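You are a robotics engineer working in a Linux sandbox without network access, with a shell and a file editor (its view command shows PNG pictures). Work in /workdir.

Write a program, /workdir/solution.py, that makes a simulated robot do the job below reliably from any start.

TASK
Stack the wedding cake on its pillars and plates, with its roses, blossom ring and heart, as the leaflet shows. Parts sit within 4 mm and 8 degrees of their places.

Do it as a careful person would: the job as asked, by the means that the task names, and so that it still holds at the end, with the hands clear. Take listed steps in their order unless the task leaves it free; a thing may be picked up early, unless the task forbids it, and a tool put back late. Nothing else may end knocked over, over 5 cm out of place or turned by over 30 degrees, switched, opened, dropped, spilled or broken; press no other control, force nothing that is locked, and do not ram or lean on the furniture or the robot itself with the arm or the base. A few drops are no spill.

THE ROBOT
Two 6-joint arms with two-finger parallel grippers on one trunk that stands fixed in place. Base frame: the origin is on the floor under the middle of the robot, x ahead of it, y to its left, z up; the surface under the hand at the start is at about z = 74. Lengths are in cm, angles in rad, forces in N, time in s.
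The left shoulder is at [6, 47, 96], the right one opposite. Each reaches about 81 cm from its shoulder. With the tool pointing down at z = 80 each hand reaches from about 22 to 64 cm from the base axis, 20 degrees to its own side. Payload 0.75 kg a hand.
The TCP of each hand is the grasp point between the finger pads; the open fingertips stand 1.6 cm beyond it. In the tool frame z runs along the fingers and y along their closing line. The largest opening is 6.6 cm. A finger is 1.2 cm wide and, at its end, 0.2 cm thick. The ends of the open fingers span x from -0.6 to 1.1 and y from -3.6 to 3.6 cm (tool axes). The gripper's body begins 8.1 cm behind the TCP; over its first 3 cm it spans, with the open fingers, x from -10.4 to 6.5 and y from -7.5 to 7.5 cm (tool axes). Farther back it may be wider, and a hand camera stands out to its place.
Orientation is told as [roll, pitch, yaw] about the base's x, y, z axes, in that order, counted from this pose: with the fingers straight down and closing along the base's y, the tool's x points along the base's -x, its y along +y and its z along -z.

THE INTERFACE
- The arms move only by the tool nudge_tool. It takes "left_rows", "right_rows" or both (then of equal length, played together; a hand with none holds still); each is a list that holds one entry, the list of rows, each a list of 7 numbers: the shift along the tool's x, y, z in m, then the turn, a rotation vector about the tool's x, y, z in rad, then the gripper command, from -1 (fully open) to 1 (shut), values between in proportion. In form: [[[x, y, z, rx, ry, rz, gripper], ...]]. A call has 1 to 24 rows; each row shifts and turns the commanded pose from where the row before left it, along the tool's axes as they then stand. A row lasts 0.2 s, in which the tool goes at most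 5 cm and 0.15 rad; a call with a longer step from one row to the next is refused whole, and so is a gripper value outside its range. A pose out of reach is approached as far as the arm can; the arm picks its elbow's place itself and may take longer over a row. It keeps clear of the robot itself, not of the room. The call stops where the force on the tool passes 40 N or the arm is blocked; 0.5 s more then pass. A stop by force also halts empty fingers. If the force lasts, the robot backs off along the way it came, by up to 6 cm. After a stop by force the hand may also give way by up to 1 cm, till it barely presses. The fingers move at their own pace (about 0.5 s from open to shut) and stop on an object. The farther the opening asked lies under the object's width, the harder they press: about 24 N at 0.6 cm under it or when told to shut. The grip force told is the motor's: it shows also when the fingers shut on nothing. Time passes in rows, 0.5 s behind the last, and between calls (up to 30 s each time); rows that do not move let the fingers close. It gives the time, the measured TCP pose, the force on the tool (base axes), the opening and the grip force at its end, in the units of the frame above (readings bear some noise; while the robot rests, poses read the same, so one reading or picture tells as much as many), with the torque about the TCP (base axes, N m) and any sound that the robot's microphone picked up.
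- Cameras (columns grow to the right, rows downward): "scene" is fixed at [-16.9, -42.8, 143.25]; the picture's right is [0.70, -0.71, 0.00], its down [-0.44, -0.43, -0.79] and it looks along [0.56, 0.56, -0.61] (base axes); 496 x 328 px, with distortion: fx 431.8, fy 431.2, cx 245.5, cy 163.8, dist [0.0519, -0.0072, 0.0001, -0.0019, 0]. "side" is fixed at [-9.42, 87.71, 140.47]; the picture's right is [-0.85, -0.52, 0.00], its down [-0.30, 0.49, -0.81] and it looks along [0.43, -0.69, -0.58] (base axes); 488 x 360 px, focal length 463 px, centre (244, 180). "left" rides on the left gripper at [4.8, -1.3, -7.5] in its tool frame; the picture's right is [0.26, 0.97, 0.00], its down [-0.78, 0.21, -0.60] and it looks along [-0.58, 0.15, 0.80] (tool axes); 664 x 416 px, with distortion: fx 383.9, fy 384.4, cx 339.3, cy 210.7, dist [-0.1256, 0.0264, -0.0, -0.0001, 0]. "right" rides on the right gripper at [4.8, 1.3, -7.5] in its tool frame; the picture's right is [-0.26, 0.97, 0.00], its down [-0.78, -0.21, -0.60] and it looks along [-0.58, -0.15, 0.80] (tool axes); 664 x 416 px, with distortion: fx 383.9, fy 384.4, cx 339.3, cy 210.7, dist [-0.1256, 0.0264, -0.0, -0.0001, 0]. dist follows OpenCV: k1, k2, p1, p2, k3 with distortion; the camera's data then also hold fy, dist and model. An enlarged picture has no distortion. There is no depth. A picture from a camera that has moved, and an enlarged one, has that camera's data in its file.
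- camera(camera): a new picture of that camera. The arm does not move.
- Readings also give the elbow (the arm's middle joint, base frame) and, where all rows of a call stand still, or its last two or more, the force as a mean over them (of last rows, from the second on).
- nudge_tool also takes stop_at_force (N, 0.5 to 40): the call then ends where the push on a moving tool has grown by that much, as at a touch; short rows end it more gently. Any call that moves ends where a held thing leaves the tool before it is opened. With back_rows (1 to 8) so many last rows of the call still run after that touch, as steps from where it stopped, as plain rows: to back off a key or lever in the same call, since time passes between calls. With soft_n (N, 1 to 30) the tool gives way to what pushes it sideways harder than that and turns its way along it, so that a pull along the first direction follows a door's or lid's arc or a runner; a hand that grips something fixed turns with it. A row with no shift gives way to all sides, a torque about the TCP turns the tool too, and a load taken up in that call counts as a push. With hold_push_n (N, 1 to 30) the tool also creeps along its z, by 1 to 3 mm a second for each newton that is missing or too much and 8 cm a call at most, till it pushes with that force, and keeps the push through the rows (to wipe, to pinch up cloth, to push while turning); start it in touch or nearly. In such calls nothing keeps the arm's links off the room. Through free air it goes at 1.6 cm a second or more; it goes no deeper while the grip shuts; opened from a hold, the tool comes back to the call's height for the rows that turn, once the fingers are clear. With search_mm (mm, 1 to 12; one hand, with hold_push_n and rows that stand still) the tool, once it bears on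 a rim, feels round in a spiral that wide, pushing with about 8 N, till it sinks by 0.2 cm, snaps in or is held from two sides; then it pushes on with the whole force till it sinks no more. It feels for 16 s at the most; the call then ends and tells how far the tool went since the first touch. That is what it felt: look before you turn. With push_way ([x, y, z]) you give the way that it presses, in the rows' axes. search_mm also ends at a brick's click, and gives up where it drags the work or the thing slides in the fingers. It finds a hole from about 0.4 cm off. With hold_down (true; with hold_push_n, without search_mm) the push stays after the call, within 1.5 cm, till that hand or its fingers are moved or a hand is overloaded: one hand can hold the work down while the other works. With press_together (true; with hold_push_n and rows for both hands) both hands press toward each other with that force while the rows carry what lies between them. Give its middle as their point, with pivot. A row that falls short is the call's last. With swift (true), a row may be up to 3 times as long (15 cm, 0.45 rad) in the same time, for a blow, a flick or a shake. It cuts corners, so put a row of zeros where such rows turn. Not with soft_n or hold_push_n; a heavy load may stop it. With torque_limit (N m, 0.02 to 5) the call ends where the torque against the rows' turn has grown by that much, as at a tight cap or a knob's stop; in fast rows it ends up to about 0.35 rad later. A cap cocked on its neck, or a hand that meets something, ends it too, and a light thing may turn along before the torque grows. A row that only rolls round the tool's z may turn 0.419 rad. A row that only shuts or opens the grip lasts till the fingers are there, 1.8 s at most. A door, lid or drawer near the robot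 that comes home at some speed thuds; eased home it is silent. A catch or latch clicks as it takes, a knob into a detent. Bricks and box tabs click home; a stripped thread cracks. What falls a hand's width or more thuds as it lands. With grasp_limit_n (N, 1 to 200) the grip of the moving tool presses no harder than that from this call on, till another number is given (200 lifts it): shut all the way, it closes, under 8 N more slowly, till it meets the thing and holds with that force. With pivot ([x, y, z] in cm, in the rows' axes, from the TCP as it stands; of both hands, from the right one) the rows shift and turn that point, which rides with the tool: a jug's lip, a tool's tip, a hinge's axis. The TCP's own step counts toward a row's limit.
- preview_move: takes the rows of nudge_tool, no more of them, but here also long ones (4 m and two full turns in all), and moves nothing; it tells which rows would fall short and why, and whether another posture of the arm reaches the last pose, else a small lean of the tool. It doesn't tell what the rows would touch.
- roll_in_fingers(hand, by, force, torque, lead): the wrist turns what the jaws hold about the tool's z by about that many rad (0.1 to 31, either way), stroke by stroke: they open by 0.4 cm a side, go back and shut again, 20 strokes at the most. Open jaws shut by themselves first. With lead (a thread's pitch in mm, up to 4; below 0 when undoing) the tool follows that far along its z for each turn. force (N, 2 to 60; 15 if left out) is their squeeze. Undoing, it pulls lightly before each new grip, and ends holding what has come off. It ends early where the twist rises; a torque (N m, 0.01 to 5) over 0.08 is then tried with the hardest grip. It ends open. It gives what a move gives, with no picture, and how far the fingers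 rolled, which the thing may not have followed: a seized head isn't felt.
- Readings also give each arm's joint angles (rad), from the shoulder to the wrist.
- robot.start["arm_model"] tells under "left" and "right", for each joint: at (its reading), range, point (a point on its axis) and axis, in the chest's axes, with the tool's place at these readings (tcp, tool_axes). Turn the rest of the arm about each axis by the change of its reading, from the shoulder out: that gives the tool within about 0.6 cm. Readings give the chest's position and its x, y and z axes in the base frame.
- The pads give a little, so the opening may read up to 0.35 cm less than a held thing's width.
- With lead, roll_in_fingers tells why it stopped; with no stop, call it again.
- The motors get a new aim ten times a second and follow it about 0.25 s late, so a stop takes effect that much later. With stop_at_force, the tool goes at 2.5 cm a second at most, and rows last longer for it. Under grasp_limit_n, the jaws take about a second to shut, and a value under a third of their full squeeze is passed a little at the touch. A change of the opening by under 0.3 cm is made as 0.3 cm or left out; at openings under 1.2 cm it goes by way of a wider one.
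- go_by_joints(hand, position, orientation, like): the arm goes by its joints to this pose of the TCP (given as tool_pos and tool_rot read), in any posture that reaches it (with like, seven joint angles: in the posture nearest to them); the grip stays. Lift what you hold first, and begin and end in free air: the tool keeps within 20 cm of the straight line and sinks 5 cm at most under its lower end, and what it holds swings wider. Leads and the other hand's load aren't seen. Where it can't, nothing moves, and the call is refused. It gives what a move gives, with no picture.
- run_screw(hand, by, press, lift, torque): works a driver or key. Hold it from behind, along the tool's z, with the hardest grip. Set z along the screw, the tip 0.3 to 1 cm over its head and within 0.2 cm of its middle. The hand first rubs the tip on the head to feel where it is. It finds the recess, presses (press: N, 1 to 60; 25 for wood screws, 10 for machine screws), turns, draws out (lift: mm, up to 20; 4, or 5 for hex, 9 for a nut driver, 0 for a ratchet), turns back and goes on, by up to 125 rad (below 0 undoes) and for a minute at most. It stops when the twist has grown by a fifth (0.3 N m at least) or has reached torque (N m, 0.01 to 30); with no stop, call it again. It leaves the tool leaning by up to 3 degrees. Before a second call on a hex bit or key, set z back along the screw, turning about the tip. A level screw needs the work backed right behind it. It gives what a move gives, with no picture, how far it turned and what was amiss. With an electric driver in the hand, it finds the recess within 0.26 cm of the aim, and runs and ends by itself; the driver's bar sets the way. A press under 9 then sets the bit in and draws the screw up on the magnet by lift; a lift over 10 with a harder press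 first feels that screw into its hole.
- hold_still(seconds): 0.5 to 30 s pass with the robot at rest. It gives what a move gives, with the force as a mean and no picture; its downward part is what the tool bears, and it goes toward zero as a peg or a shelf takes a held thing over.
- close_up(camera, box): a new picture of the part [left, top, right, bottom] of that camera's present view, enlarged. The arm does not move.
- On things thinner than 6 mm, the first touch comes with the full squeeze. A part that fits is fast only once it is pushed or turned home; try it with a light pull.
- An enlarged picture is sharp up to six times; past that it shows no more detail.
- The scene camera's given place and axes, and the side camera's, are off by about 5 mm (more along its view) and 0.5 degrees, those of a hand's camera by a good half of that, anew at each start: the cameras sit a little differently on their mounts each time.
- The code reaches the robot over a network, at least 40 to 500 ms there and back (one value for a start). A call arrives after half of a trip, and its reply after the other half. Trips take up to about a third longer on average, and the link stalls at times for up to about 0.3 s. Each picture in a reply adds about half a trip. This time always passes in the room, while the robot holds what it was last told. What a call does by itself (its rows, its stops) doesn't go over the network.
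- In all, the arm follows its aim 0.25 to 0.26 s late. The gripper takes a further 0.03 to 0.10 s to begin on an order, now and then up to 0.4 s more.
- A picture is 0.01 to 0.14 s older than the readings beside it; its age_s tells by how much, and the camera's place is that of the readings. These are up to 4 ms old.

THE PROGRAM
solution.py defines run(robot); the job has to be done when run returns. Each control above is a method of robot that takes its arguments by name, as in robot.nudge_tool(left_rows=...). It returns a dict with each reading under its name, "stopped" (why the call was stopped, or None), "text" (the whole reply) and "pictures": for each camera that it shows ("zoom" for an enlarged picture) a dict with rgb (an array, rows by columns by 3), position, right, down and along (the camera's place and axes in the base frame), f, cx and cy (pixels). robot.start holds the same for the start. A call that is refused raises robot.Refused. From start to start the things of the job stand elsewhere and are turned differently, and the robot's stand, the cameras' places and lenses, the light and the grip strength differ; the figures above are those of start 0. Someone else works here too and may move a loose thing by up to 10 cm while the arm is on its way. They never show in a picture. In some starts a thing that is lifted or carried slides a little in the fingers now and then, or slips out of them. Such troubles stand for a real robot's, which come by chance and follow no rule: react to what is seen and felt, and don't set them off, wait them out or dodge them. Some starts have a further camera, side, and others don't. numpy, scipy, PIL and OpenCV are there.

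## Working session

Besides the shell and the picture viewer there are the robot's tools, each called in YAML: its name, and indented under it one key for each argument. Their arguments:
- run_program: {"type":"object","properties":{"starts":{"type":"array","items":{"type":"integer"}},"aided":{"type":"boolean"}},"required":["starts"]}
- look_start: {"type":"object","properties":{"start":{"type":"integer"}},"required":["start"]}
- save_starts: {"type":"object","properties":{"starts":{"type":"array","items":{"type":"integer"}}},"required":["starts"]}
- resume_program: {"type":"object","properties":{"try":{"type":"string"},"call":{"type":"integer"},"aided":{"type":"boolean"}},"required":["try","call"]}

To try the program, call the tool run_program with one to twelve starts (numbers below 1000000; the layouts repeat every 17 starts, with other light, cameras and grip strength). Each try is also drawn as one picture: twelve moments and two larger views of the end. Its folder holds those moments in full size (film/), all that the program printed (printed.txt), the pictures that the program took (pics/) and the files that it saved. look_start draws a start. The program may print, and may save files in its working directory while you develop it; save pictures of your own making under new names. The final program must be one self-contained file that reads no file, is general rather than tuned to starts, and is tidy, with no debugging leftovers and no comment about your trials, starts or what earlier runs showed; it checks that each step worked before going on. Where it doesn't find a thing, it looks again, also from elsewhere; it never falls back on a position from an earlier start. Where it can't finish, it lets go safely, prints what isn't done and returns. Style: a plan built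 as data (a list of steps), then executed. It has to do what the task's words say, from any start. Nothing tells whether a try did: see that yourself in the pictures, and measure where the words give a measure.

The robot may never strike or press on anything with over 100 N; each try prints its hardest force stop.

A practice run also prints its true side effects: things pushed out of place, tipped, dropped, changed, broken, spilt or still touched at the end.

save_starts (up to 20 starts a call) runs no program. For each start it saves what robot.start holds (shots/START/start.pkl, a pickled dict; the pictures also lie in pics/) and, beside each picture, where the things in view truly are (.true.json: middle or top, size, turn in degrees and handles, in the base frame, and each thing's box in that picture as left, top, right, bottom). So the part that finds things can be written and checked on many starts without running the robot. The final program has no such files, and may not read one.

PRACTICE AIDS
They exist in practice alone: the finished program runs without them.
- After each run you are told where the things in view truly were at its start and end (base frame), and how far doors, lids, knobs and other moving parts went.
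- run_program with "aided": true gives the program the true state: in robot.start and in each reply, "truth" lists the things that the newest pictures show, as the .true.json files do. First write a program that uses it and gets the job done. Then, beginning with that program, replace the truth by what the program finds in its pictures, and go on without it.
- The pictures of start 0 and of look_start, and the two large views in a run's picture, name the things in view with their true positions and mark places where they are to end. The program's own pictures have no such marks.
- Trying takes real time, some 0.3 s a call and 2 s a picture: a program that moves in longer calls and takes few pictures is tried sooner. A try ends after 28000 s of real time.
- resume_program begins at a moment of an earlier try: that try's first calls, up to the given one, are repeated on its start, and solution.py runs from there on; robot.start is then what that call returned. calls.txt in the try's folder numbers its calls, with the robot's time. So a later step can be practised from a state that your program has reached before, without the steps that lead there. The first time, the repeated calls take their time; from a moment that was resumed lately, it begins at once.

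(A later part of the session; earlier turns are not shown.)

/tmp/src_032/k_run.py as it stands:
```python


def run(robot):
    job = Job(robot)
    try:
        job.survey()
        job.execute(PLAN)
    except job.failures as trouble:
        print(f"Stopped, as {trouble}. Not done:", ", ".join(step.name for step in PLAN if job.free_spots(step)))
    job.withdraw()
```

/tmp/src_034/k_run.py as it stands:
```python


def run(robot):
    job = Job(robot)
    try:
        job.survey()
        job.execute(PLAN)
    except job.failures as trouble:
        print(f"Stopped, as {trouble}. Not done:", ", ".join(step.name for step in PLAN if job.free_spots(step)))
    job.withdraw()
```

```bash
cd /workdir; cat src/i_grasp.py
```

```text
# ---------------------------------------------------------------- the plan, and the choice of arm and grasp

AROUND = 24
SYMMETRY = {"large": 4, "small": 4, "middle": 4, "top": 4, "heart": 2}


@dataclass(eq=False)
class Step:
    """Parts of one kind go to these spots of their support, at this height, and sink in by this depth."""
    name: str
    kind: str
    support: str
    spots: np.ndarray
    height: float
    depth: float
    any_turn: bool = False

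    @property
    def order(self):
        """In how many turns about its axis a part may sit."""
        return AROUND if self.any_turn else SYMMETRY.get(self.kind, AROUND)


MIDDLE = np.zeros((1, 2))
PLAN = [
    Step("the pink roses", "pink", "bottom", CUPS, CUP_RIM - STEM, STEM),
    Step("the lower red rose", "red", "bottom", MIDDLE, HEIGHT["bottom"] - STEM, STEM),
    Step("the long pillars", "long", "bottom", PEGS["bottom"], ICING["bottom"], 0.94),
    Step("the large plate", "large", "bottom", MIDDLE, ICING["bottom"] + HEIGHT["long"] - PLATE_FEET, PLATE_FEET),
    Step("the middle tier", "middle", "large", MIDDLE, PLATE_FACE, HEIGHT["large"] - PLATE_FACE),
    Step("the upper red rose", "red", "middle", MIDDLE, HEIGHT["middle"] - STEM, STEM),
    Step("the short pillars", "short", "middle", PEGS["middle"], ICING["middle"], 0.94),
    Step("the small plate", "small", "middle", MIDDLE, ICING["middle"] + HEIGHT["short"] - PLATE_FEET, PLATE_FEET),
    Step("the top tier", "top", "small", MIDDLE, PLATE_FACE, HEIGHT["small"] - PLATE_FACE),
    Step("the blossom ring", "ring", "top", MIDDLE, ICING["top"], HEIGHT["top"] - ICING["top"]),
    Step("the heart", "heart", "top", MIDDLE, HEIGHT["top"] - STEM, STEM),
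]

HOLDS = {  # the pads' height on the part, its width there, the first and every how many directions serve, a cost
    "pink": [(2.3, 2.65, 0, 1, 0)], "red": [(2.6, 3.1, 0, 1, 0)],
    "long": [(5.0, 1.8, 0, 1, 0), (3.8, 1.8, 0, 1, 0.3)], "short": [(3.4, 1.8, 0, 1, 0), (2.6, 1.8, 0, 1, 0.3)],
    **dict.fromkeys(PLATES, [(2.2, 1.42, 0, 6, 0), (0.91, 0.29, 0, 6, 4)]),
    "middle": [(HEIGHT["middle"] - 0.85, 1.58, 0, 1, 0)], "top": [(HEIGHT["top"] - 0.85, 1.58, 0, 1, 0)],
    "ring": [(0.72, 3.76, 0, 1, 0)], "heart": [(3.3, 0.58, 0, 12, 0), (4.0, 3.95, 6, 12, 0.6), (1.35, 1.34, 0, 1, 2)]}
TILTS = np.radians([0, 15, 30, 42, 54, 66, 78, 90, 120, 135, 155, 180])
LEANS = {  # at which a part may be let go, and at which it then rests
    **dict.fromkeys(("pink", "red"), {56: 56, 78: 90, 88: 90, 97: 90, 180: 180}),
    **dict.fromkeys(("long", "short"), {0: 0, 90: 90}), **dict.fromkeys(PLATES, {0: 0, 30: 0, 48: 0}), "heart": {95: 95}}
STAND_OFF, HOVER = 4.0, 1.5
RIM_PITCH = 0.5  # by which the fingers come steeper than an overturned plate lies; it swings into them as it rises


@dataclass
class Handling:
    """Which arm takes a part, at which tool pose in the part's frame, and to which spot."""
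    arm: Arm
    part: Thing
    grasp: np.ndarray
    hold: np.ndarray  # the tool pose in the part's frame once it is lifted
    width: float
    gap: float
    spot: int
    aim: np.ndarray  # the tool pose that is being worked toward


def turns_over(holds):
    """Whether by these tool poses, in a part's frame, a part that stands on its head can be laid on its side."""
    return (holds[..., 2, 2] > 0.3) & (holds[..., 2, 2] < 0.8)


def grasps(kind, overturned=False):
    """Tool poses in a part's frame, their costs and whether the part's sides suit, by hold, tilt, roll and direction."""
    hold, tilt, roll, direction = np.meshgrid(range(len(HOLDS[kind])), TILTS, (0, np.pi), range(AROUND), indexing="ij")
    height, _, first, every, cost = np.moveaxis(np.array(HOLDS[kind])[hold], -1, 0)
    heading, pads = direction * 2 * np.pi / AROUND, height[..., None] * UP
    turn = tool_turn(heading, tilt, roll)
    cost = np.where((tilt > 0) | (roll == 0), cost + 0.7 * (tilt - 0.55) ** 2 + 0.2 * roll, np.inf)
    cost += 9 * ((tilt > 2) & ~turns_over(turn))
    if kind in PLATES:  # the last hold pinches the rim, and its tilt lies in the plate's plane
        turn[-1] = tool_turn(heading + tilt - np.pi / 4, np.pi / 2 + RIM_PITCH * overturned, roll + np.pi / 2)[-1]
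        pads[-1] -= (PLATE_RADIUS[kind] - 1.0) * about(2, heading[-1])[..., 0]
    return frame(pads - turn @ PAD, turn), cost, direction % every == first


def working_costs(arm, room, tools, opening, rise, costs, care=1.0):
    """Adds what it costs an arm to come to these tool poses along its fingers and to rise from them."""
    stages = [tools, tools @ frame([0, 0, -STAND_OFF]), shifted(tools, rise * UP), tools @ frame([0, 0, -1.5])]
    costs = costs + np.mean([awkwardness(arm.calibration.joints(stage), care) for stage in stages], 0)
    for tool in arm.shunned:
        costs += np.exp(-(((tools - tool) * [1.3, 1.3, 1.3, 0.25]) ** 2).sum((-1, -2)))
    for stage in stages:
        free = np.isfinite(costs)
        if free.any():
            spare = room.clearance(arm.hand, stage[free], opening)
            costs[free] += np.where(spare > 0.04, 1.5 * ramp(spare, 0.7, 0) ** 2, np.inf)
    return costs


def hold_costs(arm, room, kind, pose, gap, rise, any_turn=False, care=1.0):
    """What each grasp costs at a part's pose, with the jaws this much wider than the part."""
    tools, costs, suits = grasps(kind, pose[2, 2] < 0)
    costs = np.where(suits | any_turn, costs, np.inf)
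    return np.array([working_costs(arm, room, pose @ tools[k], hold[1] + gap, rise, costs[k] / 2, care)
                     for k, hold in enumerate(HOLDS[kind])])


def seat_costs(arm, room, step, seat):
    """What each grasp costs at a seat, with the part turned in the best of the ways in which it may sit."""
    costs = hold_costs(arm, room, step.kind, seat, 0.9, step.depth + HOVER, step.any_turn)
    if step.kind == "heart":  # by its collar it can be moved, but not set in
        costs[-1] = np.inf
    costs = costs.reshape(*costs.shape[:-1], step.order, -1).min(-2)
    if step.kind == "top":  # its square hole is not seen before it is lifted
        feasible = np.isfinite(costs).mean(-1, keepdims=True)
        costs[:] = np.where(feasible > 0.4, costs.clip(None, 12 - 8 * feasible).max(-1, keepdims=True), np.inf)
    return np.tile(costs, step.order)


def grazing(kind, pose, care=1.0):
    """The pose by which a part's grasps are tried; the fingertips may touch down beside a low hold, or at need."""
    low = 0.6 * (lean_of(pose) > 1.2) if kind == "heart" else 0.3 * (lean_of(pose) > 2.5)
    return shifted(pose, (low + 0.6 * (1 - care)) * UP)


def same_poses(part):
    """The poses in which a part's model fills the same room, with a round part's y level."""
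    if part.kind in SYMMETRY:
        poses = [part.pose]
    else:
        poses = [pointing(part.place, part.pose[:3, 2])]
    if part.kind in ("long", "short"):
        poses.append(pointing(carry(part.pose, HEIGHT[part.kind] * UP), -part.pose[:3, 2]))
    elif part.kind == "heart":
        poses.append(part.pose @ standing((0, 0, 0), np.pi))
    return [pose for pose in poses if pose[2, 2] > -0.6] or poses


def choose_handling(bench, step, parts, seats, care):
    """Pairs parts with seats (given by spot) so that all is easiest, and gives the pair to do first, or None.

    Without seats it gives the easiest way to pick up one of the parts.
    """
    options = {}
    for arm in bench.arms.values():
        room, clear = bench.room(arm, alone=True), bench.room(arm, without=parts, alone=True)
        places = {spot: seat_costs(arm, clear, step, seat) for spot, seat in seats.items()} or {None: 0.0}
        spare_reach = 0.03 * np.linalg.norm(bench.cake.place - SHOULDER[arm.hand]) * (len(parts) > len(seats) > 0)
        for index, part in enumerate(parts):
            for pose, gap in itertools.product(same_poses(part), (1.6, 0.9)):
                picks = hold_costs(arm, room, step.kind, grazing(step.kind, pose, care), gap, 3.0, care=care)
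                picks += 1.6 - gap - spare_reach
                for spot, place in places.items():
                    total = picks + place
                    best = np.unravel_index(total.argmin(), total.shape)
                    if total[best] < options.get((index, spot), [np.inf])[0]:
                        grasp, hold = (grasps(step.kind, overturned)[0][best] for overturned in (pose[2, 2] < 0, False))
                        handling = Handling(arm, part, grasp, hold, HOLDS[step.kind][best[0]][1], gap, spot, pose @ grasp)
                        options[index, spot] = total[best], 2 * picks[best] - total[best], handling, pose
    spots = list(seats) or [None]
    table = [[options.get((index, spot), [50])[0] for spot in spots] for index in range(len(parts))]
    pairs = [(index, spots[column]) for index, column in zip(*linear_sum_assignment(table))]
    feasible = [options[pair] for pair in pairs if pair in options]
    if not feasible:
        return None
    *_, handling, pose = min(feasible, key=lambda option: option[1])
    handling.part.pose = pose
    return handling


def onward_test(bench, step, seats):
    """A function that tells for resting poses of a part whether a hand could take it to a seat, or turn it over."""
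    def test(poses):
        onward = np.zeros(len(poses), bool)
        for arm, room, holds, width in ways:
            tools = np.array([grazing(step.kind, pose) for pose in poses])[:, None] @ holds
            tried = (tools[..., 2, 2] < -0.5) & (abs(tools[..., 2, 1]) < 0.3) & ~onward[:, None]
            tried &= turns_over(holds) == (poses[:, 2, 2:3] < -0.5)
            if tried.any():
                costs = working_costs(arm, room, tools[tried], width + 1.6, 3.0, np.zeros(tried.sum()))
                onward[tried.nonzero()[0][costs < 2.0]] = True
        return onward

    ways = []
    for arm in bench.arms.values():
        room, (tools, _, suits) = bench.room(arm, alone=True), grasps(step.kind)
        usable = suits & (np.isfinite([seat_costs(arm, room, step, seat) for seat in seats]).any(0) | turns_over(tools))
        ways += [(arm, room, tools[k][usable[k]], hold[1]) for k, hold in enumerate(HOLDS[step.kind])]
    return test


def tips_clear(arm, tools):
    """These tool poses, raised by as much as the fingertips stand out below the held part."""
    half = arm.opening / 2 + 0.7
    bodies = carry(arm.held.pose, arm.held.shape.skin), ring_at(oblong(-0.2, 0.8, -half, half), 1.6)
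    underside, tips = ((tools[..., 2, :3] @ points.T).min(-1) for points in bodies)
    return shifted(tools, (underside - tips).clip(0)[..., None] * UP)


def parking(bench, arm, onward):
    """A tool pose that lays the held part on a free spot, if it can be, on one from which it can go on; or None."""
    def laid(leans, spins):
        rests = np.array([turn for spin in spins for turn in turns(leans, 12, spin=spin)])
        feet = np.c_[(rests @ part.shape.centre)[:, :2], (part.shape.corners @ rests[:, 2].T).min(0)]
        return frame(thinned(spots, 80)[:, None] - feet, rests).reshape(-1, 4, 4)

    def test(some):
        extra = working_costs(arm, room, tools[some], arm.opening + 1.0, 4.0, np.zeros(len(some)))
        free = np.isfinite(extra)
        if free.any():
            extra[free] += 3 * ~onward(settled[some][free])
        return extra

    part, room, floor = arm.held, bench.room(arm, alone=True), floor_under(bench.things)
    spots = bench.centre[:2] + np.mgrid[-22:14:2.0, -46:47:2.0].reshape(2, -1).T
    radius = np.linalg.norm(part.shape.corners[:, :2], axis=1).max() if part.kind in LARGE else part.shape.radius
    around = spots[:, None] + np.vstack([circle(share * (radius + 1), 12, share) for share in (0.2, 0.65, 1)])
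    heights = floor(around[:, :24].reshape(-1, 2)).reshape(len(spots), -1)
    free = (np.ptp(heights, axis=1) < 0.1) & (heights[:, 0] < TRAY_TOP + 0.1)
    free &= spots[:, 0] > bench.edge + (radius if part.kind in LARGE else radius + 2.5)
    free &= room.gaps(np.dstack([around, np.tile(heights[:, :1] + 0.8, 36)])).min(1) > 0.55
    spots, order = np.c_[spots, heights[:, 0] + 0.2][free], 4 if part.kind in LARGE else 12
    leans, spins = LEANS.get(part.kind, {0: 0}), np.pi / 2 + np.arange(order) * 2 * np.pi / order
    poses = laid(leans, spins)
    settled = laid(leans.values(), [np.pi / 2] * order if part.kind == "heart" else spins)  # the heart falls flat
    tools = tips_clear(arm, poses @ inverse(part.pose))
    costs = awkwardness(arm.calibration.joints(tools)) + 0.03 * abs(poses[:, 1, 3]) - poses[:, 2, 2] + tools[:, 2, 2]
    costs += 3 * (tools @ part.pose - poses)[:, 2, 3] + 2 * abs(settled - poses)[:, 2, 2] + 4 * (settled[:, 2, 2] < -0.5)
    costs[(tools[:, 2, :3] @ SHAPES["hand"].corners.T).min(1) + tools[:, 2, 3] < TABLE + 0.5] = np.inf
    best = first_fit(costs + 0.6 * abs(poses[:, 2, 0]) * (part.kind == "heart"), test, most=4000)
    return None if best is None else tools[best]
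```

```bash
cd /workdir; cat src/j_job.py src/k_run.py
```

```text
# ---------------------------------------------------------------- the job

GRIP_FORCE = {"pink": 8, "red": 8, "ring": 10, "heart": 15, "long": 15, "short": 15, **dict.fromkeys(LARGE, 200)}
SETBACKS = 14
FIRM_PUSH = 8.0  # as it reads; about 5 N of it are friction
AIMS = (0.0, 0.0, 0.13, -0.13)  # along the watching hand's line of sight, where the cameras are least sure


def nearest_turn(seat, pose, order):
    """The seat, turned about its axis toward the pose in steps that look the same (any turn, for a round part)."""
    yaw = yaw_of(inverse(seat) @ pose)
    return seat @ standing((0, 0, 0), yaw if order == AROUND else yaw - wrapped(yaw, 2 * np.pi / order))


class Job(Bench):
    """Carries out the steps of a plan."""

    def __init__(self, robot, plan):
        super().__init__(robot)
        self.plan = plan

    @property
    def failures(self):
        """What a step may end in: a trouble, a refused call, or a fit or a pose that cannot be worked out."""
        return Trouble, self.robot.Refused, ValueError

    def support(self, step):
        return next(thing for thing in self.stacked() if thing.kind == step.support)

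    def seat(self, step, spot, near=None):
        """A part's pose when it is in place, turned like a pose near it; a plate's lies over the pillars as they stand."""
        support = self.support(step)
        seat = standing(carry(support.pose, [*step.spots[spot], step.height]), yaw_of(support.pose))
        tops = [carry(thing.pose, HEIGHT[thing.kind] * UP) for thing in self.things
                if thing.seat and thing.kind in ("long", "short") and thing.seat[0].support == step.support]
        if step.kind in PLATES and len(tops) == 4:
            seat[:2, 3] = np.mean(tops, 0)[:2]
        if step.kind == "heart":
            seat = standing(seat[:3, 3], np.pi / 2 + wrapped(yaw_of(self.cake.pose), np.pi / 2))
        return seat if near is None else nearest_turn(seat, near, step.order)

    def measure(self, views, parts=(), slide=0.0):
        """Fits these parts and what is stacked to the views; the bottom tier is the anchor."""
        loose = [thing for thing in self.stacked()[1:] if thing.kind in PLAIN_EDGES and thing not in parts]
        for thing in loose:
            thing.expect(spread([0.07, 0.07, 0.03], [0.008, 0.008, 0.02]), self.seat(*thing.seat, thing.pose))
        fit(views, [self.cake, *loose, *parts], self.things, [*loose, *parts], slide=slide)

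    def watch(self, handling, step):
        """The other hand's picture of the seat."""
        watcher, seat = handling.arm.other, self.seat(step, handling.spot)
        return self.look(watcher, carry(seat, step.depth * UP), 3.0 + SHAPES[step.kind].radius)

    def observe(self, handling, step, earlier=()):
        """Measures the held part over its seat with both cameras. Returns the views and the part's seat."""
        arm, part = handling.arm, handling.part
        arm.other.loosen(0.0)
        views = [*earlier, self.watch(handling, step), self.look(arm)]
        usual, before = part.score, part.pose
        self.measure(views, [part.expect(spread(0.1, 0.04))], slide=0.0 if earlier else 0.3)
        if part.score < (0.92 if earlier and part.kind in LARGE else 0.75) * usual:
            fitted, score, part.pose, views = part.pose, part.score, before, views[-2:]
            self.regain(views, part)
            much_better = part.score > max(0.58, 1.5 * score) and part.seen > 5
            if not (much_better or part.score > 0.85 * usual and part.seen > 9):
                part.pose, part.score = fitted, score
        return views, self.seat(step, handling.spot, arm.tool() @ part.pose)

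    def regain(self, views, part):
        """Finds how a part lies in the fingers, where it may have slid or swung."""
        loosely, start = spread([0.3, 0.12, 0.3], [0.04, 0.12, 0.05]), part.pose
        self.measure(views, [part.expect(loosely)], slide=0.8)
        swings = [frame(PAD, about(1, angle)) @ frame(-PAD) @ start for angle in (0.2, -0.2, 0.45, -0.45)]
        fit_from([part.pose, *swings], views, part, self.things, loosely, slide=0.8)
        if part.kind in LARGE:
            turn_to_fit(views, part, self.things, 7)
        self.measure(views, [part.expect(loosely)], slide=0.3)

    def vantages(self, arm, step, seat):
        """Up to two tool poses from which the other hand sees the held part over its seat; the better one comes last."""
        watcher, hover = arm.other, shifted(seat, (step.depth + 0.5) * UP) @ inverse(arm.held.pose)
        entry = carry(seat, (step.depth + 0.25) * UP)
        points = entry + ring_at(PEGS[step.support] @ seat[:2, :2].T if step.kind in PLATES else circle(0.3, 3), 0.0)
        bodies = [(thing.shape, thing.pose) for thing in self.things if not thing.holder]
        bodies += [*arm_bodies(arm.hand, hover, arm.opening), (arm.held.shape, shifted(seat, (step.depth + HOVER) * UP))]
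        screens = Room(bodies)
        room = Room(bodies + [body for shift in ([0, 0, 2.5], [0, 0, -step.depth - 0.5], -STAND_OFF * hover[:3, 2])
                              for body in arm_bodies(arm.hand, shifted(hover, shift), arm.opening + 1.6)])
        distances = np.array([14, 18, 24]) + (3 if step.kind in LARGE else 0)
        tools = gazes(watcher, entry - (step.depth > 2) * UP, distances, (6, 15, 27, 42), aims=(0.25, 0.5))
        tools = tools[sight_lines(watcher, tools, entry[None] + (HOVER + 1.0) * UP).any((1, 2))]
        known = np.eye(3) / 80 ** 2 + 0.3 * insight(sight_lines(arm, hover[None], points))[0]
        main, learnt = best_gaze(watcher, room, screens, tools, points, known)
        if main is None:
            return []
        if step.kind == "top":
            points = points + (HOVER - 0.4) * UP
            tools = gazes(watcher, points[0], (13, 16, 20), (-33, -25), aims=(0.25, 0.5))
        else:
            sights = unit(carry(np.r_[[main], tools], watcher.calibration.mount()[None, :3, 3])[:, 0] - entry)
            tools = tools[sights[1:] @ sights[0] < 0.9]
        second, _ = best_gaze(watcher, room, screens, tools, points, known + learnt)
        return [main] if second is None else [second, main]

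    def hover_pose(self, handling, step):
        """The easiest of the tool poses that hold the part, as it lies in the fingers, over its seat."""
        arm, order = handling.arm, step.order
        seat = self.seat(step, handling.spot, arm.tool() @ arm.held.pose)
        tools = seat @ standing((0, 0, 0), np.arange(order) * 2 * np.pi / order) @ inverse(arm.held.pose)
        room = self.room(arm, alone=True, without=[arm.held])
        costs = working_costs(arm, room, tools, arm.opening + 0.9, step.depth + HOVER, np.zeros(order))
        if not np.isfinite(costs).any():
            nearly = shifted(tools, 0.35 * UP)
            costs = working_costs(arm, room, nearly, arm.opening + 0.6, step.depth + HOVER - 0.35, np.zeros(order), care=0.6)
        if not np.isfinite(costs).any():
            raise Trouble(f"the {arm.hand} arm cannot bring the part to its place")
        hovers = shifted(tools, (step.depth + HOVER) * UP)
        efforts = abs(np.nan_to_num(arm.calibration.joints(hovers)) - arm.q).max(1)
        return hovers[(costs + 0.1 * efforts + 0.6 * efforts.clip(0, 0.3)).argmin()]

    def pick(self, handling):
        """Looks at the part from close by, takes it and lifts it."""
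        arm, part = handling.arm, handling.part
        back = frame([0, 0, -STAND_OFF])
        self.open_to(arm, min(handling.width + 1.6, WIDE_OPEN))
        self.travel(arm, arm.calibration.joints(part.pose @ handling.grasp @ back))
        believed, view = part.place, self.look(arm)
        arm.slack.info = Slack().info
        fit([view], [part], self.things, [part.expect(spread([0.5, 0.5, 0.05], [0.01, 0.01, 0.06]))], slide=0.8)
        if not shows([view], part, self.things) and all(np.linalg.norm(believed - place) > 0.7 for place in self.searched):
            raise Lost(part, believed)
        if handling.gap < 1.6:
            arm.set_opening(handling.width + handling.gap)
        tool = part.pose @ handling.grasp
        spare = self.room(arm, without=[part], alone=True).clearance(arm.hand, tool[None], arm.opening)[0]
        tool = shifted(tool, np.clip(-spare, 0, 0.9 if part.kind == "heart" else 0.3) * UP)
        arm.settle(tool @ frame([0, 0, -2.0]), PAD, tool[:3, 2], tolerance=0.12)
        arm.glide(tool, step=0.4)
        arm.set_opening(0, GRIP_FORCE[part.kind])
        swing = inverse(handling.hold) @ handling.grasp
        if not max(handling.width - 0.55, EMPTY) < arm.opening < handling.width + 0.55 + 1.5 * lean_of(swing):
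            arm.set_opening(handling.width + handling.gap)
            arm.glide(tool @ back)
            raise Lost(part, believed)
        part.origin, part.pose = part.pose, swing @ inverse(arm.tool()) @ part.pose
        part.pose[1, 3] = inverse(handling.hold)[1, 3]
        part.holder, arm.held = arm.hand, part
        arm.glide(shifted(arm.tool(), (3.0 + 1.5 * part.shape.radius * lean_of(swing)) * UP), step=0.5)

    def bring(self, handling, step):
        """Carries the held part over its seat and finds how it lies in the fingers. Returns the views of it."""
        arm, watcher, views, sought = handling.arm, handling.arm.other, [], False
        for _ in range(6):
            hover = self.hover_pose(handling, step)
            handling.aim = shifted(hover, -(step.depth + HOVER) * UP)
            if views and apart(arm.tool(), hover) < 3.0:
                return views
            views, vantages = [], self.vantages(arm, step, self.seat(step, handling.spot, hover @ arm.held.pose))
            if not vantages:
                arm.shunned.append(handling.aim)
                continue
            self.travel(arm, arm.calibration.joints(hover))
            for tool in vantages:
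                if apart(watcher.tool(), tool) > 1.5:
                    self.travel(watcher, watcher.calibration.joints(tool))
                views.append(self.watch(handling, step))
            views.append(self.look(arm))
            self.regain(views, handling.part)
            if not (sought or self.stack_shows()):
                self.find_stack(watcher)
                views, sought = [], True
        raise Trouble(f"a part for {step.name} cannot be held still where the other hand sees it")

    def line_up(self, handling, step, views, aim):
        """Holds the part upright just over its seat, as both cameras see it. Tells whether that came about."""
        arm, part = handling.arm, handling.part
        seat = self.seat(step, handling.spot, arm.tool() @ part.pose)
        offset = aim * unit((seat[:3, 3] - views[-2].eye) * [1, 1, 0]) + (step.depth + 0.55) * UP
        for attempt in range(5):
            arm.settle(shifted(seat, offset) @ inverse(part.pose), part.place, -UP)
            views, seat = self.observe(handling, step, views[:1])
            miss = twist_between(shifted(seat, offset), arm.tool() @ part.pose)
            if np.linalg.norm(miss[:2]) < 0.1 + 0.02 * attempt and np.linalg.norm(miss[3:]) < 0.04 + 0.008 * attempt:
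                return True
        return False

    def lower(self, handling, step):
        """Lowers the part straight into its seat, and lifts it again if it catches. Tells whether it went in."""
        arm, part = handling.arm, handling.part
        seat, most = self.seat(step, handling.spot), max(FIRM_PUSH, arm.push + 2.5)
        for height in [step.depth - 0.8] * (step.depth > 1.5) + [0.05, -0.15]:
            above = carry(arm.tool(), part.place)[2] - seat[2, 3]
            bears = arm.sink(above - height, max(above - step.depth, 0), most)
            _, seat = self.observe(handling, step)
            miss = twist_between(seat, arm.tool() @ part.pose)
            caught = miss[2] > (0.45 if bears else step.depth - 0.3)
            if caught or np.linalg.norm(miss[:2]) > 0.6 or np.linalg.norm(miss[3:]) > 0.17:
                arm.glide(shifted(arm.tool(), (step.depth + HOVER - miss[2]) * UP), step=0.4)
                return False
            if bears or miss[2] < 0.3:
                break
        return True

    def let_go(self, arm):
        """Opens the fingers as far as there is room for, and draws them back."""
        part, tool = arm.held, arm.tool()
        roomy = self.room(arm).clearance(arm.hand, tool[None], arm.opening + 1.8)[0] > 0.3
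        part.pose, part.holder, arm.held = tool @ part.pose, None, None
        arm.set_opening(arm.opening + (1.8 if roomy else 1.0))
        arm.glide(tool @ frame([0, 0, -STAND_OFF]), step=0.5)

    def sits(self, step, spot, part):
        miss = twist_between(part.pose, self.seat(step, spot, part.pose))
        return np.linalg.norm(miss[:3]) < 0.36 and np.linalg.norm(miss[3:]) < 0.125

    def check(self, step, spot, part, views):
        """Marks a part as stacked if the views show it in its seat."""
        guesses = [self.seat(step, spot, part.pose), part.pose]
        self.measure(views, [part.expect(spread(0.15, 0.05))], slide=0.3)
        fit_from(guesses, views, part, self.things, spread(0.1, 0.05))
        if not (shows(views, part, self.things) and self.sits(step, spot, part)):
            raise Lost(part, part.place)
        part.seat = step, spot

    def place(self, handling, step):
        """Brings the held part into its seat and lets go. Returns both hands' views of it."""
        for aim in AIMS:
            if self.line_up(handling, step, self.bring(handling, step), aim) and self.lower(handling, step):
                self.let_go(handling.arm)
                handling.arm.other.loosen(0.0)
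                return [self.watch(handling, step), self.look(handling.arm)]
        raise Trouble(f"a part of {step.name} would not go into its seat")

    def free_spots(self, step):
        return [spot for spot in range(len(step.spots)) if all(thing.seat != (step, spot) for thing in self.things)]

    def free_seats(self, step):
        return {spot: self.seat(step, spot) for spot in self.free_spots(step)}

    def undone(self):
        return [step for step in self.plan if self.free_spots(step)]

    def loose(self, kind):
        return [thing for thing in self.things if thing.kind == kind and not thing.seat]

    def from_cake(self, place):
        return np.linalg.norm((place - self.cake.place)[:2])

    def choose(self, step):
        """How the next part of a step is taken, and by which rule it is set in; what lies on the cake goes first."""
        on_cake = [part for part in self.loose(step.kind) if part.middle[2] > TABLE + ICING["bottom"]]
        parts, seats = on_cake or self.loose(step.kind), self.free_seats(step)
        if not parts:
            raise Trouble(f"a part for {step.name} was not found")
        ways = [(step, parts, seats), (step, parts, {})]
        if step.kind == "heart" and not on_cake:  # once it stands in its socket, it can be turned
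            ways.insert(1, (replace(step, any_turn=True), parts, seats))
        fallen = [(later, [part], {}) for later in self.undone()[1:] for part in self.loose(later.kind)
                  if part.kind in PLATES and self.from_cake(part.middle) < 13]
        for care, (way, parts, seats) in itertools.product((1.0, 0.5), fallen + ways):
            handling = choose_handling(self, way, parts, seats, care)
            if handling:
                return handling, way
        raise Trouble(f"no hand can take a part for {step.name}")

    def advance(self, step):
        """Brings one more part of this step to its place, or nearer to it. A tool pose that fails is shunned."""
        handling, way = self.choose(step)
        try:
            self.open_to(handling.arm.other, WIDE_OPEN)
            self.pick(handling)
            if handling.spot is not None:
                return self.check(step, handling.spot, handling.part, self.place(handling, way))
        except Trouble:
            handling.arm.shunned.append(handling.aim)
            raise
        self.set_down(handling.arm)

    def set_down(self, arm):
        """Lays the held part on a free spot, or back where it was; it then has to be found again."""
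        part = arm.held
        step = next(step for step in self.undone() if step.kind == part.kind)
        onward = onward_test(self, replace(step, any_turn=step.kind == "heart"), self.free_seats(step).values())
        tool = parking(self, arm, onward)
        if tool is None:
            tool = shifted(part.origin, 0.2 * UP) @ inverse(part.pose)
            spare = self.room(arm, alone=True).clearance(arm.hand, tool[None], arm.opening)[0]
            tool = shifted(tool, np.clip(-spare, 0, 2.5) * UP)
        self.travel(arm, arm.calibration.joints(shifted(tool, 4 * UP)))
        arm.settle(shifted(tool, 1.5 * UP), PAD, -UP, tolerance=0.2)
        arm.glide(tool, step=0.3)
        self.let_go(arm)
        raise Lost(part, part.place)

    def scan_support(self, step):
        """Spots all over the tier or plate that a step builds on, and both hands' views of them."""
        support, height = self.support(step), step.height if step.kind in LARGE else ICING[step.support]
        spots = carry(support.pose, ring_at(np.vstack([MIDDLE, circle(support.shape.radius / 2, 6)]), height))
        self.beware()
        views = [view for arm in self.arms.values()
                 for view in self.scan(arm, spots + 1.5 * UP, 3, distances=(18, 24), elevations=(25, 45, 65))]
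        self.unknown = []
        self.measure(views, slide=0.5)
        return spots, views

    def inspect(self, step):
        """Makes sure that no rose or pillar has been knocked off the tier that a step builds on."""
        parts = [part for part in self.stacked()[1:] if part.seat[0].support == step.support and part.kind != "ring"]
        if parts:
            _, views = self.scan_support(step)
            for part in parts:
                self.check(*part.seat, part, views)

    def look_on_cake(self, step):
        """Looks for a missing part of this step in the free seats, then askew on them and beside them.

        Tells whether it sits in a seat.
        """
        spots, views = self.scan_support(step)
        spins = standing((0, 0, 0), np.arange(8 if step.kind == "heart" else 1) * np.pi / 8)
        part, guesses, cocked = Thing(step.kind, frame()), [], turns([8] if step.kind in LARGE else [20, 38], 8)
        for spot, seat in self.free_seats(step).items():
            fit_from(seat @ spins, views, part, self.things, spread(0.1, 0.05))
            if step.kind in LARGE:
                turn_to_fit(views, part, self.things, 7)
                self.measure(views, [part.expect(spread(0.15, 0.05))], slide=0.3)
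            if shows(views, part, self.things) and self.sits(step, spot, part):
                part.seat = step, spot
                self.things.append(part)
                return True
            guesses += [part.pose, *shifted(seat, 0.6 * step.depth * UP) @ frame(np.zeros(3), np.array(cocked))]
        fits = []
        for guess in guesses + edge_proposals(views[::3], self.things, step.kind, spots, 12):
            part = Thing(step.kind, guess).expect(spread(0.3, 0.15))
            fit(views, [part], self.things, [part], steady=True)
            if step.kind in LARGE:
                turn_to_fit(views, part, self.things, 7)
            if shows(views, part, self.things):
                fits.append(part)
        if fits:
            self.things.append(max(fits, key=lambda part: part.score))
        return False

    def free_hands(self):
        for arm in self.arms.values():
            self.back_out(arm)
        for arm in self.arms.values():
            if arm.held:
                self.set_down(arm)
        self.rest()

    def recover(self, trouble):
        """Frees the hands, looks for what is not where it was believed to be, and checks what it may have hit."""
        self.free_hands()
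        lost = isinstance(trouble, Lost)
        if lost:
            self.things.remove(trouble.part)
            self.searched.append(trouble.place)
        step, away = self.undone()[0], self.from_cake(trouble.place) if lost else 0
        if lost and away < 11 and trouble.part.kind == step.kind and self.look_on_cake(step):
            return
        if lost and self.missing():
            self.look_around(trouble.place)
        if self.missing() or not lost:
            self.look_everywhere()
            if step.kind in self.missing() and self.look_on_cake(step):
                return
            self.look_afar()
        if not lost or away < 9 + trouble.part.shape.radius:
            self.inspect(step)

    def execute(self):
        """Does the steps in their order, each till all its parts are seen to be in place."""
        goes, trouble = 0, Trouble("not all parts were found") if self.missing() else None
        while self.undone():
            step = self.undone()[0]
            goes += 4 if trouble and step.kind in self.missing() else 1
            if goes > len(self.stacked()) + SETBACKS:
                raise trouble or Trouble(f"a part of {step.name} does not sit as it should")
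            try:
                if trouble:
                    self.recover(trouble)
                    trouble = None
                if self.undone():
                    self.advance(self.undone()[0])
            except self.failures as error:
                trouble = error

    def withdraw(self):
        """Puts down what a hand still holds, and takes the hands away."""
        for _ in range(3):
            with suppress(*self.failures):
                return self.free_hands()
        with suppress(*self.failures):
            self.rest()


def run(robot):
    job = Job(robot, PLAN)
    try:
        job.survey()
        job.execute()
    except job.failures as trouble:
        print(f"Stopped, as {trouble}. Not done:", ", ".join(step.name for step in job.undone()))
    job.withdraw()
```

```bash
cd /workdir; cat src/h_bench.py
```

```text
# ---------------------------------------------------------------- the robot and what it knows

LOW_THINGS = blocks((18, 90, -70, 90, TABLE, TABLE + 9.5))
QUARTERS = {  # where each is sought, from the bottom tier
    "left tray": [(-26, 2), (26, 56)], "right tray": [(-26, -56), (26, -2)], "leaflet": [(7, -46), (40, 46)]}


def bounds(points):
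    return points.min(0), points.max(0)


def box_around(points):
    """The corners of the room over the table in which parts near these points are sought."""
    low, high = bounds(points)
    return np.array([max(low[0] - 3, 18.5), low[1] - 3, TABLE + 0.2]), np.array([*high[:2] + 3, TABLE + 7.2])


class Bench:
    """Both arms, the things that have been found, and the ways to look at them."""

    def __init__(self, robot):
        self.robot = robot
        self.arms = {hand: Arm(robot, hand) for hand in HANDS}
        for hand, arm in self.arms.items():
            arm.other = self.arms[OTHER[hand]]
        self.searched = []
        self.forget_all()

    def forget_all(self):
        for hand, arm in self.arms.items():
            arm.calibration = Calibration(hand, arm.calibration.given_mount)
        self.things, self.cake, self.edge, self.doubt = [], None, None, (0.12, 0.003)
        self.unknown = [(LOW_THINGS, frame())]

    @property
    def centre(self):
        """The middle between the trays, or the bottom tier's as long as they have not been found."""
        trays = [thing.place for thing in self.things if thing.kind in TRAYS]
        return np.mean(trays, 0) if len(trays) == 2 else self.cake.place

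    def stacked(self):
        return [self.cake] + [thing for thing in self.things if thing.seat]

    def room(self, arm, without=(), alone=False, seen=False):
        """What this arm has to keep clear of; alone leaves out the other arm, seen what has not been looked at."""
        other = arm.other
        bodies = [(thing.shape, thing.pose) for thing in self.things if not thing.holder and thing not in without]
        if not alone:
            bodies += arm_bodies(other.hand, other.tool(), other.opening)
            bodies += [(other.held.shape, other.tool() @ other.held.pose)] if other.held else []
        return Room(bodies if seen else bodies + self.unknown)

    def route(self, arm, goal, margins):
        """A clear way to these joint readings; the other arm makes way if it has to and is free."""
        other, room = arm.other, self.room(arm)
        gaps = [space.clearance(arm.hand, arm.calibration.tool(goal)[None], arm.opening, arm.held)[0]
                for space in (room, self.room(arm, alone=True))]
        free = gaps[0] > min(gaps[1] - 0.01, 0.8 if other.held else 1.5)
        path = find_route(arm, room, arm.q, goal, margins) if free else None
        if path is None and not other.held and abs(other.q - REST).max() > 0.1:
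            self.travel(other, REST)
            path = find_route(arm, self.room(arm), arm.q, goal)
        if path is None:
            raise Trouble(f"the {arm.hand} arm has no clear way")
        return path

    def travel(self, arm, goal):
        """Goes to these joint readings. Where the robot balks, the arm goes back a little and takes a wider way."""
        for margins in MARGINS:
            start, path = arm.q, self.route(arm, goal, margins)
            arm.slack = Slack(*self.doubt)
            with suppress(Balked):
                return arm.follow(paced(path, 1.3 if arm.held else 2.2), learn=0.4)
            reached = np.linalg.norm(path - arm.q, axis=1).argmin()
            arm.follow(paced(np.vstack([start, path[:reached]])[:-11:-1], 1.3))
        raise Trouble(f"the robot does not let its {arm.hand} arm pass")

    def open_to(self, arm, opening):
        """Sets an empty hand's opening, where there is room for that."""
        if abs(arm.opening - opening) > 0.3:
            if opening > arm.opening and self.room(arm).clearance(arm.hand, arm.tool()[None], opening)[0] < 0.8:
                self.travel(arm, REST)
            arm.set_opening(opening)

    def edge_away(self, arm, ways, length):
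        """Shifts the tool as far as it reaches, up to this length, along that one of the ways which has most room."""
        tool = arm.tool()
        paths = frame(tool[:3, 3] + unit(ways)[:, None] * np.arange(0.5, length, 0.5)[:, None], tool[:3, :3])
        spare = self.room(arm, seen=True).clearance(arm.hand, paths, arm.opening, arm.held)
        reached = np.isfinite(awkwardness(arm.calibration.joints(paths), care=0.3)).cumprod(1)
        best = (reached * (spare + 1)).sum(1).argmax()
        if reached[best].any():
            arm.glide(paths[best, reached[best].sum() - 1])

    def back_out(self, arm):
        """Lifts a held part that may stand in something, and frees a hand that has no clear way to its rest."""
        tool, room = arm.tool(), self.room(arm, alone=True, seen=True)
        if arm.held and room.gaps(carry(tool @ arm.held.pose, arm.held.shape.skin)).min() < 1.0:
            self.edge_away(arm, UP[None], 4)
        if find_route(arm, self.room(arm, alone=True), arm.q, REST) is None:
            back, outward = -tool[:3, 2], unit((tool[:3, 3] - SHOULDER[arm.hand]) * [1, 1, 0])
            self.edge_away(arm, np.array([UP, back, UP + back, UP + outward, UP - outward, 2 * UP - [1, 0, 0]]), 8.5)

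    def rest(self):
        """Takes both arms out of the way, the one that is nearer its own side first."""
        for arm in sorted(self.arms.values(), key=lambda arm: abs(arm.tool()[1, 3] - SHOULDER[arm.hand][1])):
            self.travel(arm, REST)
            if not arm.held:
                self.open_to(arm, WIDE_OPEN)

    def look(self, arm, centre=None, radius=None):
        """A picture from this hand, enlarged around the centre if one is given."""
        whole = [0, 0, *arm.lens["rgb"].shape[1::-1]]
        reply = self.robot.close_up(camera=arm.hand, box=whole if centre is None else arm.frame_around(centre, radius))
        picture = reply["pictures"]["zoom"]
        balance = white_balance(picture["rgb"]) if arm.balance is None else arm.balance
        return View(arm.hand, picture, {hand: each.posture() for hand, each in self.arms.items()}, balance)

    def look_from(self, arm, tool):
        self.travel(arm, arm.calibration.joints(tool))
        return self.look(arm)

    def find_cake(self):
        """Finds roughly where the bottom tier is, and returns the view that shows it."""
        for hand, x, y in (("left", 27, 12), ("right", 27, -2), ("left", 23, 26), ("left", 34, 8), ("right", 25, -20)):
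            view = self.look_from(self.arms[hand], frame([x, y, 105], tool_turn(0, 0.05)))
            found = spot_cake(view)
            if found:
                self.cake = Thing("bottom", found[0]).expect(spread([3, 3, 0.01], [0.001, 0.001, 0.1]))
                self.things.append(self.cake)
                behind = shifted(standing(self.cake.place), [11, 0, 0])
                self.unknown += [(SHAPES["leaflet"], shifted(behind, [0, y, 0])) for y in (-18, 10)]
                return view
        raise Trouble("the bottom tier was not found")

    def confirm_cake(self, view):
        """Takes an earlier picture of the bottom tier again, to see that it still stands there."""
        arm = self.arms[view.hand]
        self.travel(arm, view.postures[view.hand].q)
        view.refresh()
        then, now = spot_cake(view), spot_cake(self.look(arm))
        if not (then and now) or np.linalg.norm((then[0] - now[0])[:3, 3]) > 0.6:
            raise Trouble("the bottom tier has been moved")

    def calibrate(self, arm, count=5):
        """Looks at the bottom tier from the postures that tell most about this arm's errors."""
        room, top = self.room(arm, alone=True), self.cake.place + 6.5 * UP
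        tools = thinned(gazes(arm, top, (22, 27, 32), (42, 58, 75), aims=(0.35, 0.5)), 400)
        marks = sight_lines(arm, tools, carry(self.cake.pose, CAKE_MARKS)).any(-1).sum(1)
        usable = (marks > 6) & (room.clearance(arm.hand, tools, arm.opening) > 2.2)
        tools, marks = tools[usable], marks[usable]
        postures = arm.calibration.joints(tools)
        slopes = np.array([np.c_[sum(arm.calibration.sensitivity(q)), np.eye(6)[:, [0, 1, 5]]] for q in postures])
        infos = np.swapaxes(slopes, 1, 2) @ Slack().info @ slopes
        known, sightings = np.diag(np.r_[Calibration.SPREAD, 3, 3, 0.1] ** -2.0), []
        merits = 0.3 * marks - awkwardness(postures)
        for _ in range(min(2 * count, len(tools))):
            best = (merits + np.linalg.slogdet(known + infos)[1] - 0.25 * abs(postures - arm.q).max(1)).argmax()
            merits[best] = -np.inf
            view = self.look_from(arm, tools[best])
            found = spot_cake(view)
            if found and np.linalg.norm(found[0][:3, 3] - self.cake.place) < 9:
                arm.balance = view.balance if arm.balance is None else arm.balance
                known, sightings = known + infos[best], sightings + [(view, *found[1:])]
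            if len(sightings) == count:
                break
        if len(sightings) < 3:
            raise Trouble(f"the {arm.hand} hand's camera does not find the bottom tier")
        views = [view for view, *_ in sightings]
        calibrate_on_marks(sightings, self.cake)
        fit(views, [self.cake], loose=[] if self.cake.seen else [self.cake], calibrate=True, slide=0.9,
            reach=(0.4, 0.3, 0.2))
        return views

    def scan(self, arm, points, count, earlier=(), distances=(24, 30), elevations=(55, 75)):
        """Pictures that, with the earlier ones, show these points from several sides."""
        aims = points[np.linspace(0, len(points) - 1, min(len(points), 9)).astype(int)]
        tools = np.vstack([gazes(arm, aim, distances, elevations, headings=10, aims=(0.3, 0.5)) for aim in aims])
        tools = thinned(tools, 900)
        room, screens = self.room(arm, alone=True), self.room(arm, alone=True, seen=True)
        known, views = np.tile(np.eye(3) / 60 ** 2, (len(points), 1, 1)), []
        for view in earlier:
            shown = view.inside(*view.project(points)) & ~view.hidden(points, self.things)
            known += insight(unit(points - view.eye) / 30 * shown[:, None])
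        for _ in range(count if len(tools) else 0):
            tool, learnt = best_gaze(arm, room, screens, tools, points, known)
            if tool is not None:
                views.append(self.look_from(arm, tool))
                known, tools = known + learnt, tools[np.linalg.norm(tools - tool, axis=(1, 2)) > 3]
        return views

    def ground(self, hand):
        """Points over the part of the table where this arm's parts may be."""
        x, y = (grid.ravel() for grid in np.meshgrid(np.arange(-17, 21, 3.3), np.arange(0, 50, 3.3)))
        points = self.centre + np.c_[x, SIDE[hand] * y, np.full(len(x), 2.0)]
        beside = np.linalg.norm((points - self.cake.place)[:, :2], axis=1) > 12
        return points[beside & (points[:, 0] > 19.5) & ((x < 14) | (y > 16))]

    def table_box(self):
        return box_around(self.centre + [[-40, -53, 0], [21, 55, 0]])

    def find_furniture(self, views, kinds):
        """Finds the trays or the leaflet, each on its side of the cake."""
        for kind in kinds:
            low, high = self.cake.place + np.c_[QUARTERS[kind], [0.2, 1.2]]
            found = proposals(Volume(views, low, high, 0.4, [self.cake]), kind, floor_under([]), 3)
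            thing = Thing(kind, frame())
            if found:
                fit_from([pose for _, pose in found], views, thing, self.things, spread([1, 1, 0.01], [0.001, 0.001, 0.06]),
                         reach=(0.8, 0.5, 0.3))
            if thing.score < 0.15:
                raise Trouble(f"the {kind} was not found")
            self.things.append(thing.expect(thing.info))

    def missing(self):
        kinds = list(PARTS)
        for thing in self.things:
            if thing.kind in kinds:
                kinds.remove(thing.kind)
        return kinds

    def nearest_arm(self, place):
        return min(self.arms.values(), key=lambda arm: np.linalg.norm(place - SHOULDER[arm.hand]))

    def gather(self, views, box, grounds):
        """Finds the missing parts in the views, and adds closer views and ones from elsewhere as long as it has to."""
        for least in (0.78, 0.7, 0.55):
            found, doubtful = find_parts(views, self.things, self.missing(), box, least)
            self.things += found
            if not self.missing() or least < 0.6:
                return
            for thing in doubtful:
                points = thing.middle + ring_at(circle(1.2, 4), 1.2)
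                views += self.scan(self.nearest_arm(thing.place), points, 3, distances=(17, 21))
            for hand, points in grounds.items() if len(doubtful) < len(self.missing()) or least < 0.75 else ():
                views += self.scan(self.arms[hand], points, 3, views, distances=(20, 26))

    def landmarks(self):
        """The things with edges that are plain enough to set the views right by."""
        return [thing for thing in self.things if thing.kind not in ("leaflet", "pink", "red", "heart") and not thing.holder]

    def map_table(self):
        """Calibrates the arms and finds everything on the table."""
        first, views = self.find_cake(), []
        for hand, arm in self.arms.items():
            views += self.calibrate(arm)
            views += self.scan(arm, self.ground(hand), 8)
        self.confirm_cake(first)
        self.find_furniture(views, (*TRAYS, "leaflet"))
        fit(views, self.landmarks(), self.things, self.landmarks(), reach=(0.8, 0.5, 0.3, 0.2, 0.12), calibrate=True)
        self.unknown = self.unknown[:1]
        self.gather(views, self.table_box(), {hand: self.ground(hand) for hand in HANDS})
        for thing in self.landmarks():
            if thing.kind in PARTS:
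                resting(thing, floor_under(self.things))
        fit(views, self.landmarks(), self.things, self.landmarks(), reach=(0.25, 0.15, 0.1), calibrate=True)
        self.unknown, self.edge, self.doubt = [], table_edge(views, self.things), (0.25, 0.007)

    def survey(self):
        """Maps the table, from the beginning again if that goes wrong."""
        for _ in range(2):
            try:
                return self.map_table()
            except Trouble:
                self.rest()
                self.forget_all()
        self.map_table()

    def beware(self, radius=9):
        """Allows for things that are not known: low ones all over the table, and ones on the stack or this near it."""
        top = max(thing.place[2] + HEIGHT[thing.kind] for thing in self.stacked()) + 5
        column = Shape([lathe([(radius, TABLE), (radius, top)], "dark", self.cake.place[:2], step=100)])
        self.unknown = [(LOW_THINGS, frame()), (column, frame())]

    def stack_shows(self):
        """Whether the last fit found the stack where it is believed to be."""
        scores, seen = np.array([(thing.score, thing.seen) for thing in self.stacked() if thing.kind in PLAIN_EDGES]).T
        return scores @ seen > 0.42 * seen.sum()

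    def find_stack(self, arm):
        """Finds the bottom tier where it has been moved to, with what is stacked on it."""
        x, y, _ = self.cake.place
        for each in self.arms.values():
            self.back_out(each)
        self.rest()
        self.beware(19)
        views = self.scan(arm, self.cake.place + ring_at(circle(13, 8), 2.0), 6, distances=(30, 38, 46))
        volume = Volume(views, [x - 24, y - 24, TABLE + 0.2], [x + 24, y + 24, TABLE + 7], 0.4, [])
        found = max(candidates(volume, views, [], "bottom", 2), key=lambda thing: thing.score, default=None)
        if found is None:
            raise Trouble("the bottom tier was not found")
        fit(views, [found], loose=[found.expect(spread([1, 1, 0.01], [0.001, 0.001, 0.1]), standing(
            [*found.place[:2], TABLE], yaw_of(found.pose)))], reach=(0.5, 0.3, 0.2, 0.12))
        turn = wrapped(yaw_of(found.pose) - yaw_of(self.cake.pose), np.pi / 2)
        move = standing([*found.place[:2], TABLE], yaw_of(self.cake.pose) + turn) @ inverse(self.cake.pose)
        for thing in self.stacked():
            thing.pose = move @ thing.pose
        self.unknown = []

    def recheck(self, views):
        """Sets the views right by the things that they show, and forgets the loose parts that are not there."""
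        fit(views, self.landmarks(), self.things, reach=(0.6, 0.35, 0.2, 0.12))
        for part in [thing for thing in self.things if thing.kind in PARTS and not thing.seat]:
            some = views_of(part, views, self.things, 6)
            if sum(view.inside(*view.project(part.middle), 40) for view in some) > 2:
                fit(some, [part], self.things, [resting(part, floor_under(self.things))], steady=True)
                if not shows(some, part, self.things):
                    self.things.remove(part)

    def search(self, arm, spots, count):
        """Looks for the missing parts around these spots of the table, with so many pictures to begin with."""
        points = np.c_[spots, floor_under(self.things)(spots) + 1.5][spots[:, 0] > 19.5]
        self.beware()
        views = self.scan(arm, points, count) if len(points) else []
        if views:
            self.recheck(views)
            self.gather(views, box_around(points), {arm.hand: points})
        self.unknown = []

    def look_around(self, place):
        spots = place[:2] + np.vstack([circle(radius, count) for radius, count in ((3, 5), (7, 10), (11, 14))])
        self.search(self.nearest_arm(place), spots, 7)

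    def look_afar(self):
        """Looks behind the trays and beyond their ends, as far as the arms reach."""
        leaflet = next(thing for thing in self.things if thing.kind == "leaflet")
        x, y = np.mgrid[-17:40:3.3, -2:62:3.3].reshape(2, -1)
        for hand, arm in self.arms.items():
            points = self.centre + np.c_[x, SIDE[hand] * y, np.full(len(x), 2.0)]
            local, (low, high) = carry(inverse(leaflet.pose), points), bounds(leaflet.shape.corners)
            behind = (local[:, 0] > low[0]) & (local[:, 1] > low[1]) & (local[:, 1] < high[1])
            near = np.linalg.norm(points - SHOULDER[hand], axis=1) < 78
            if self.missing():
                self.search(arm, points[near & ~behind & ((x > 11) | (y > 48)), :2], 10)

    def look_everywhere(self):
        """Finds the trays and all the loose parts anew, and the cake if it has been moved."""
        self.beware()
        grounds = {hand: self.ground(hand) for hand in HANDS}
        views = [view for hand, arm in self.arms.items() for view in self.scan(arm, grounds[hand], 9)]
        self.things = self.stacked() + [thing for thing in self.things if thing.kind == "leaflet"]
        fit(views, self.landmarks(), self.things, reach=(0.5, 0.3, 0.2, 0.12))
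        if not self.stack_shows():
            self.find_stack(self.nearest_arm(self.cake.place))
            self.beware()
        self.find_furniture(views, TRAYS)
        fit(views, self.landmarks(), self.things, self.things[-2:], reach=(0.5, 0.3, 0.2, 0.12))
        self.gather(views, self.table_box(), grounds)
        self.unknown = []
```

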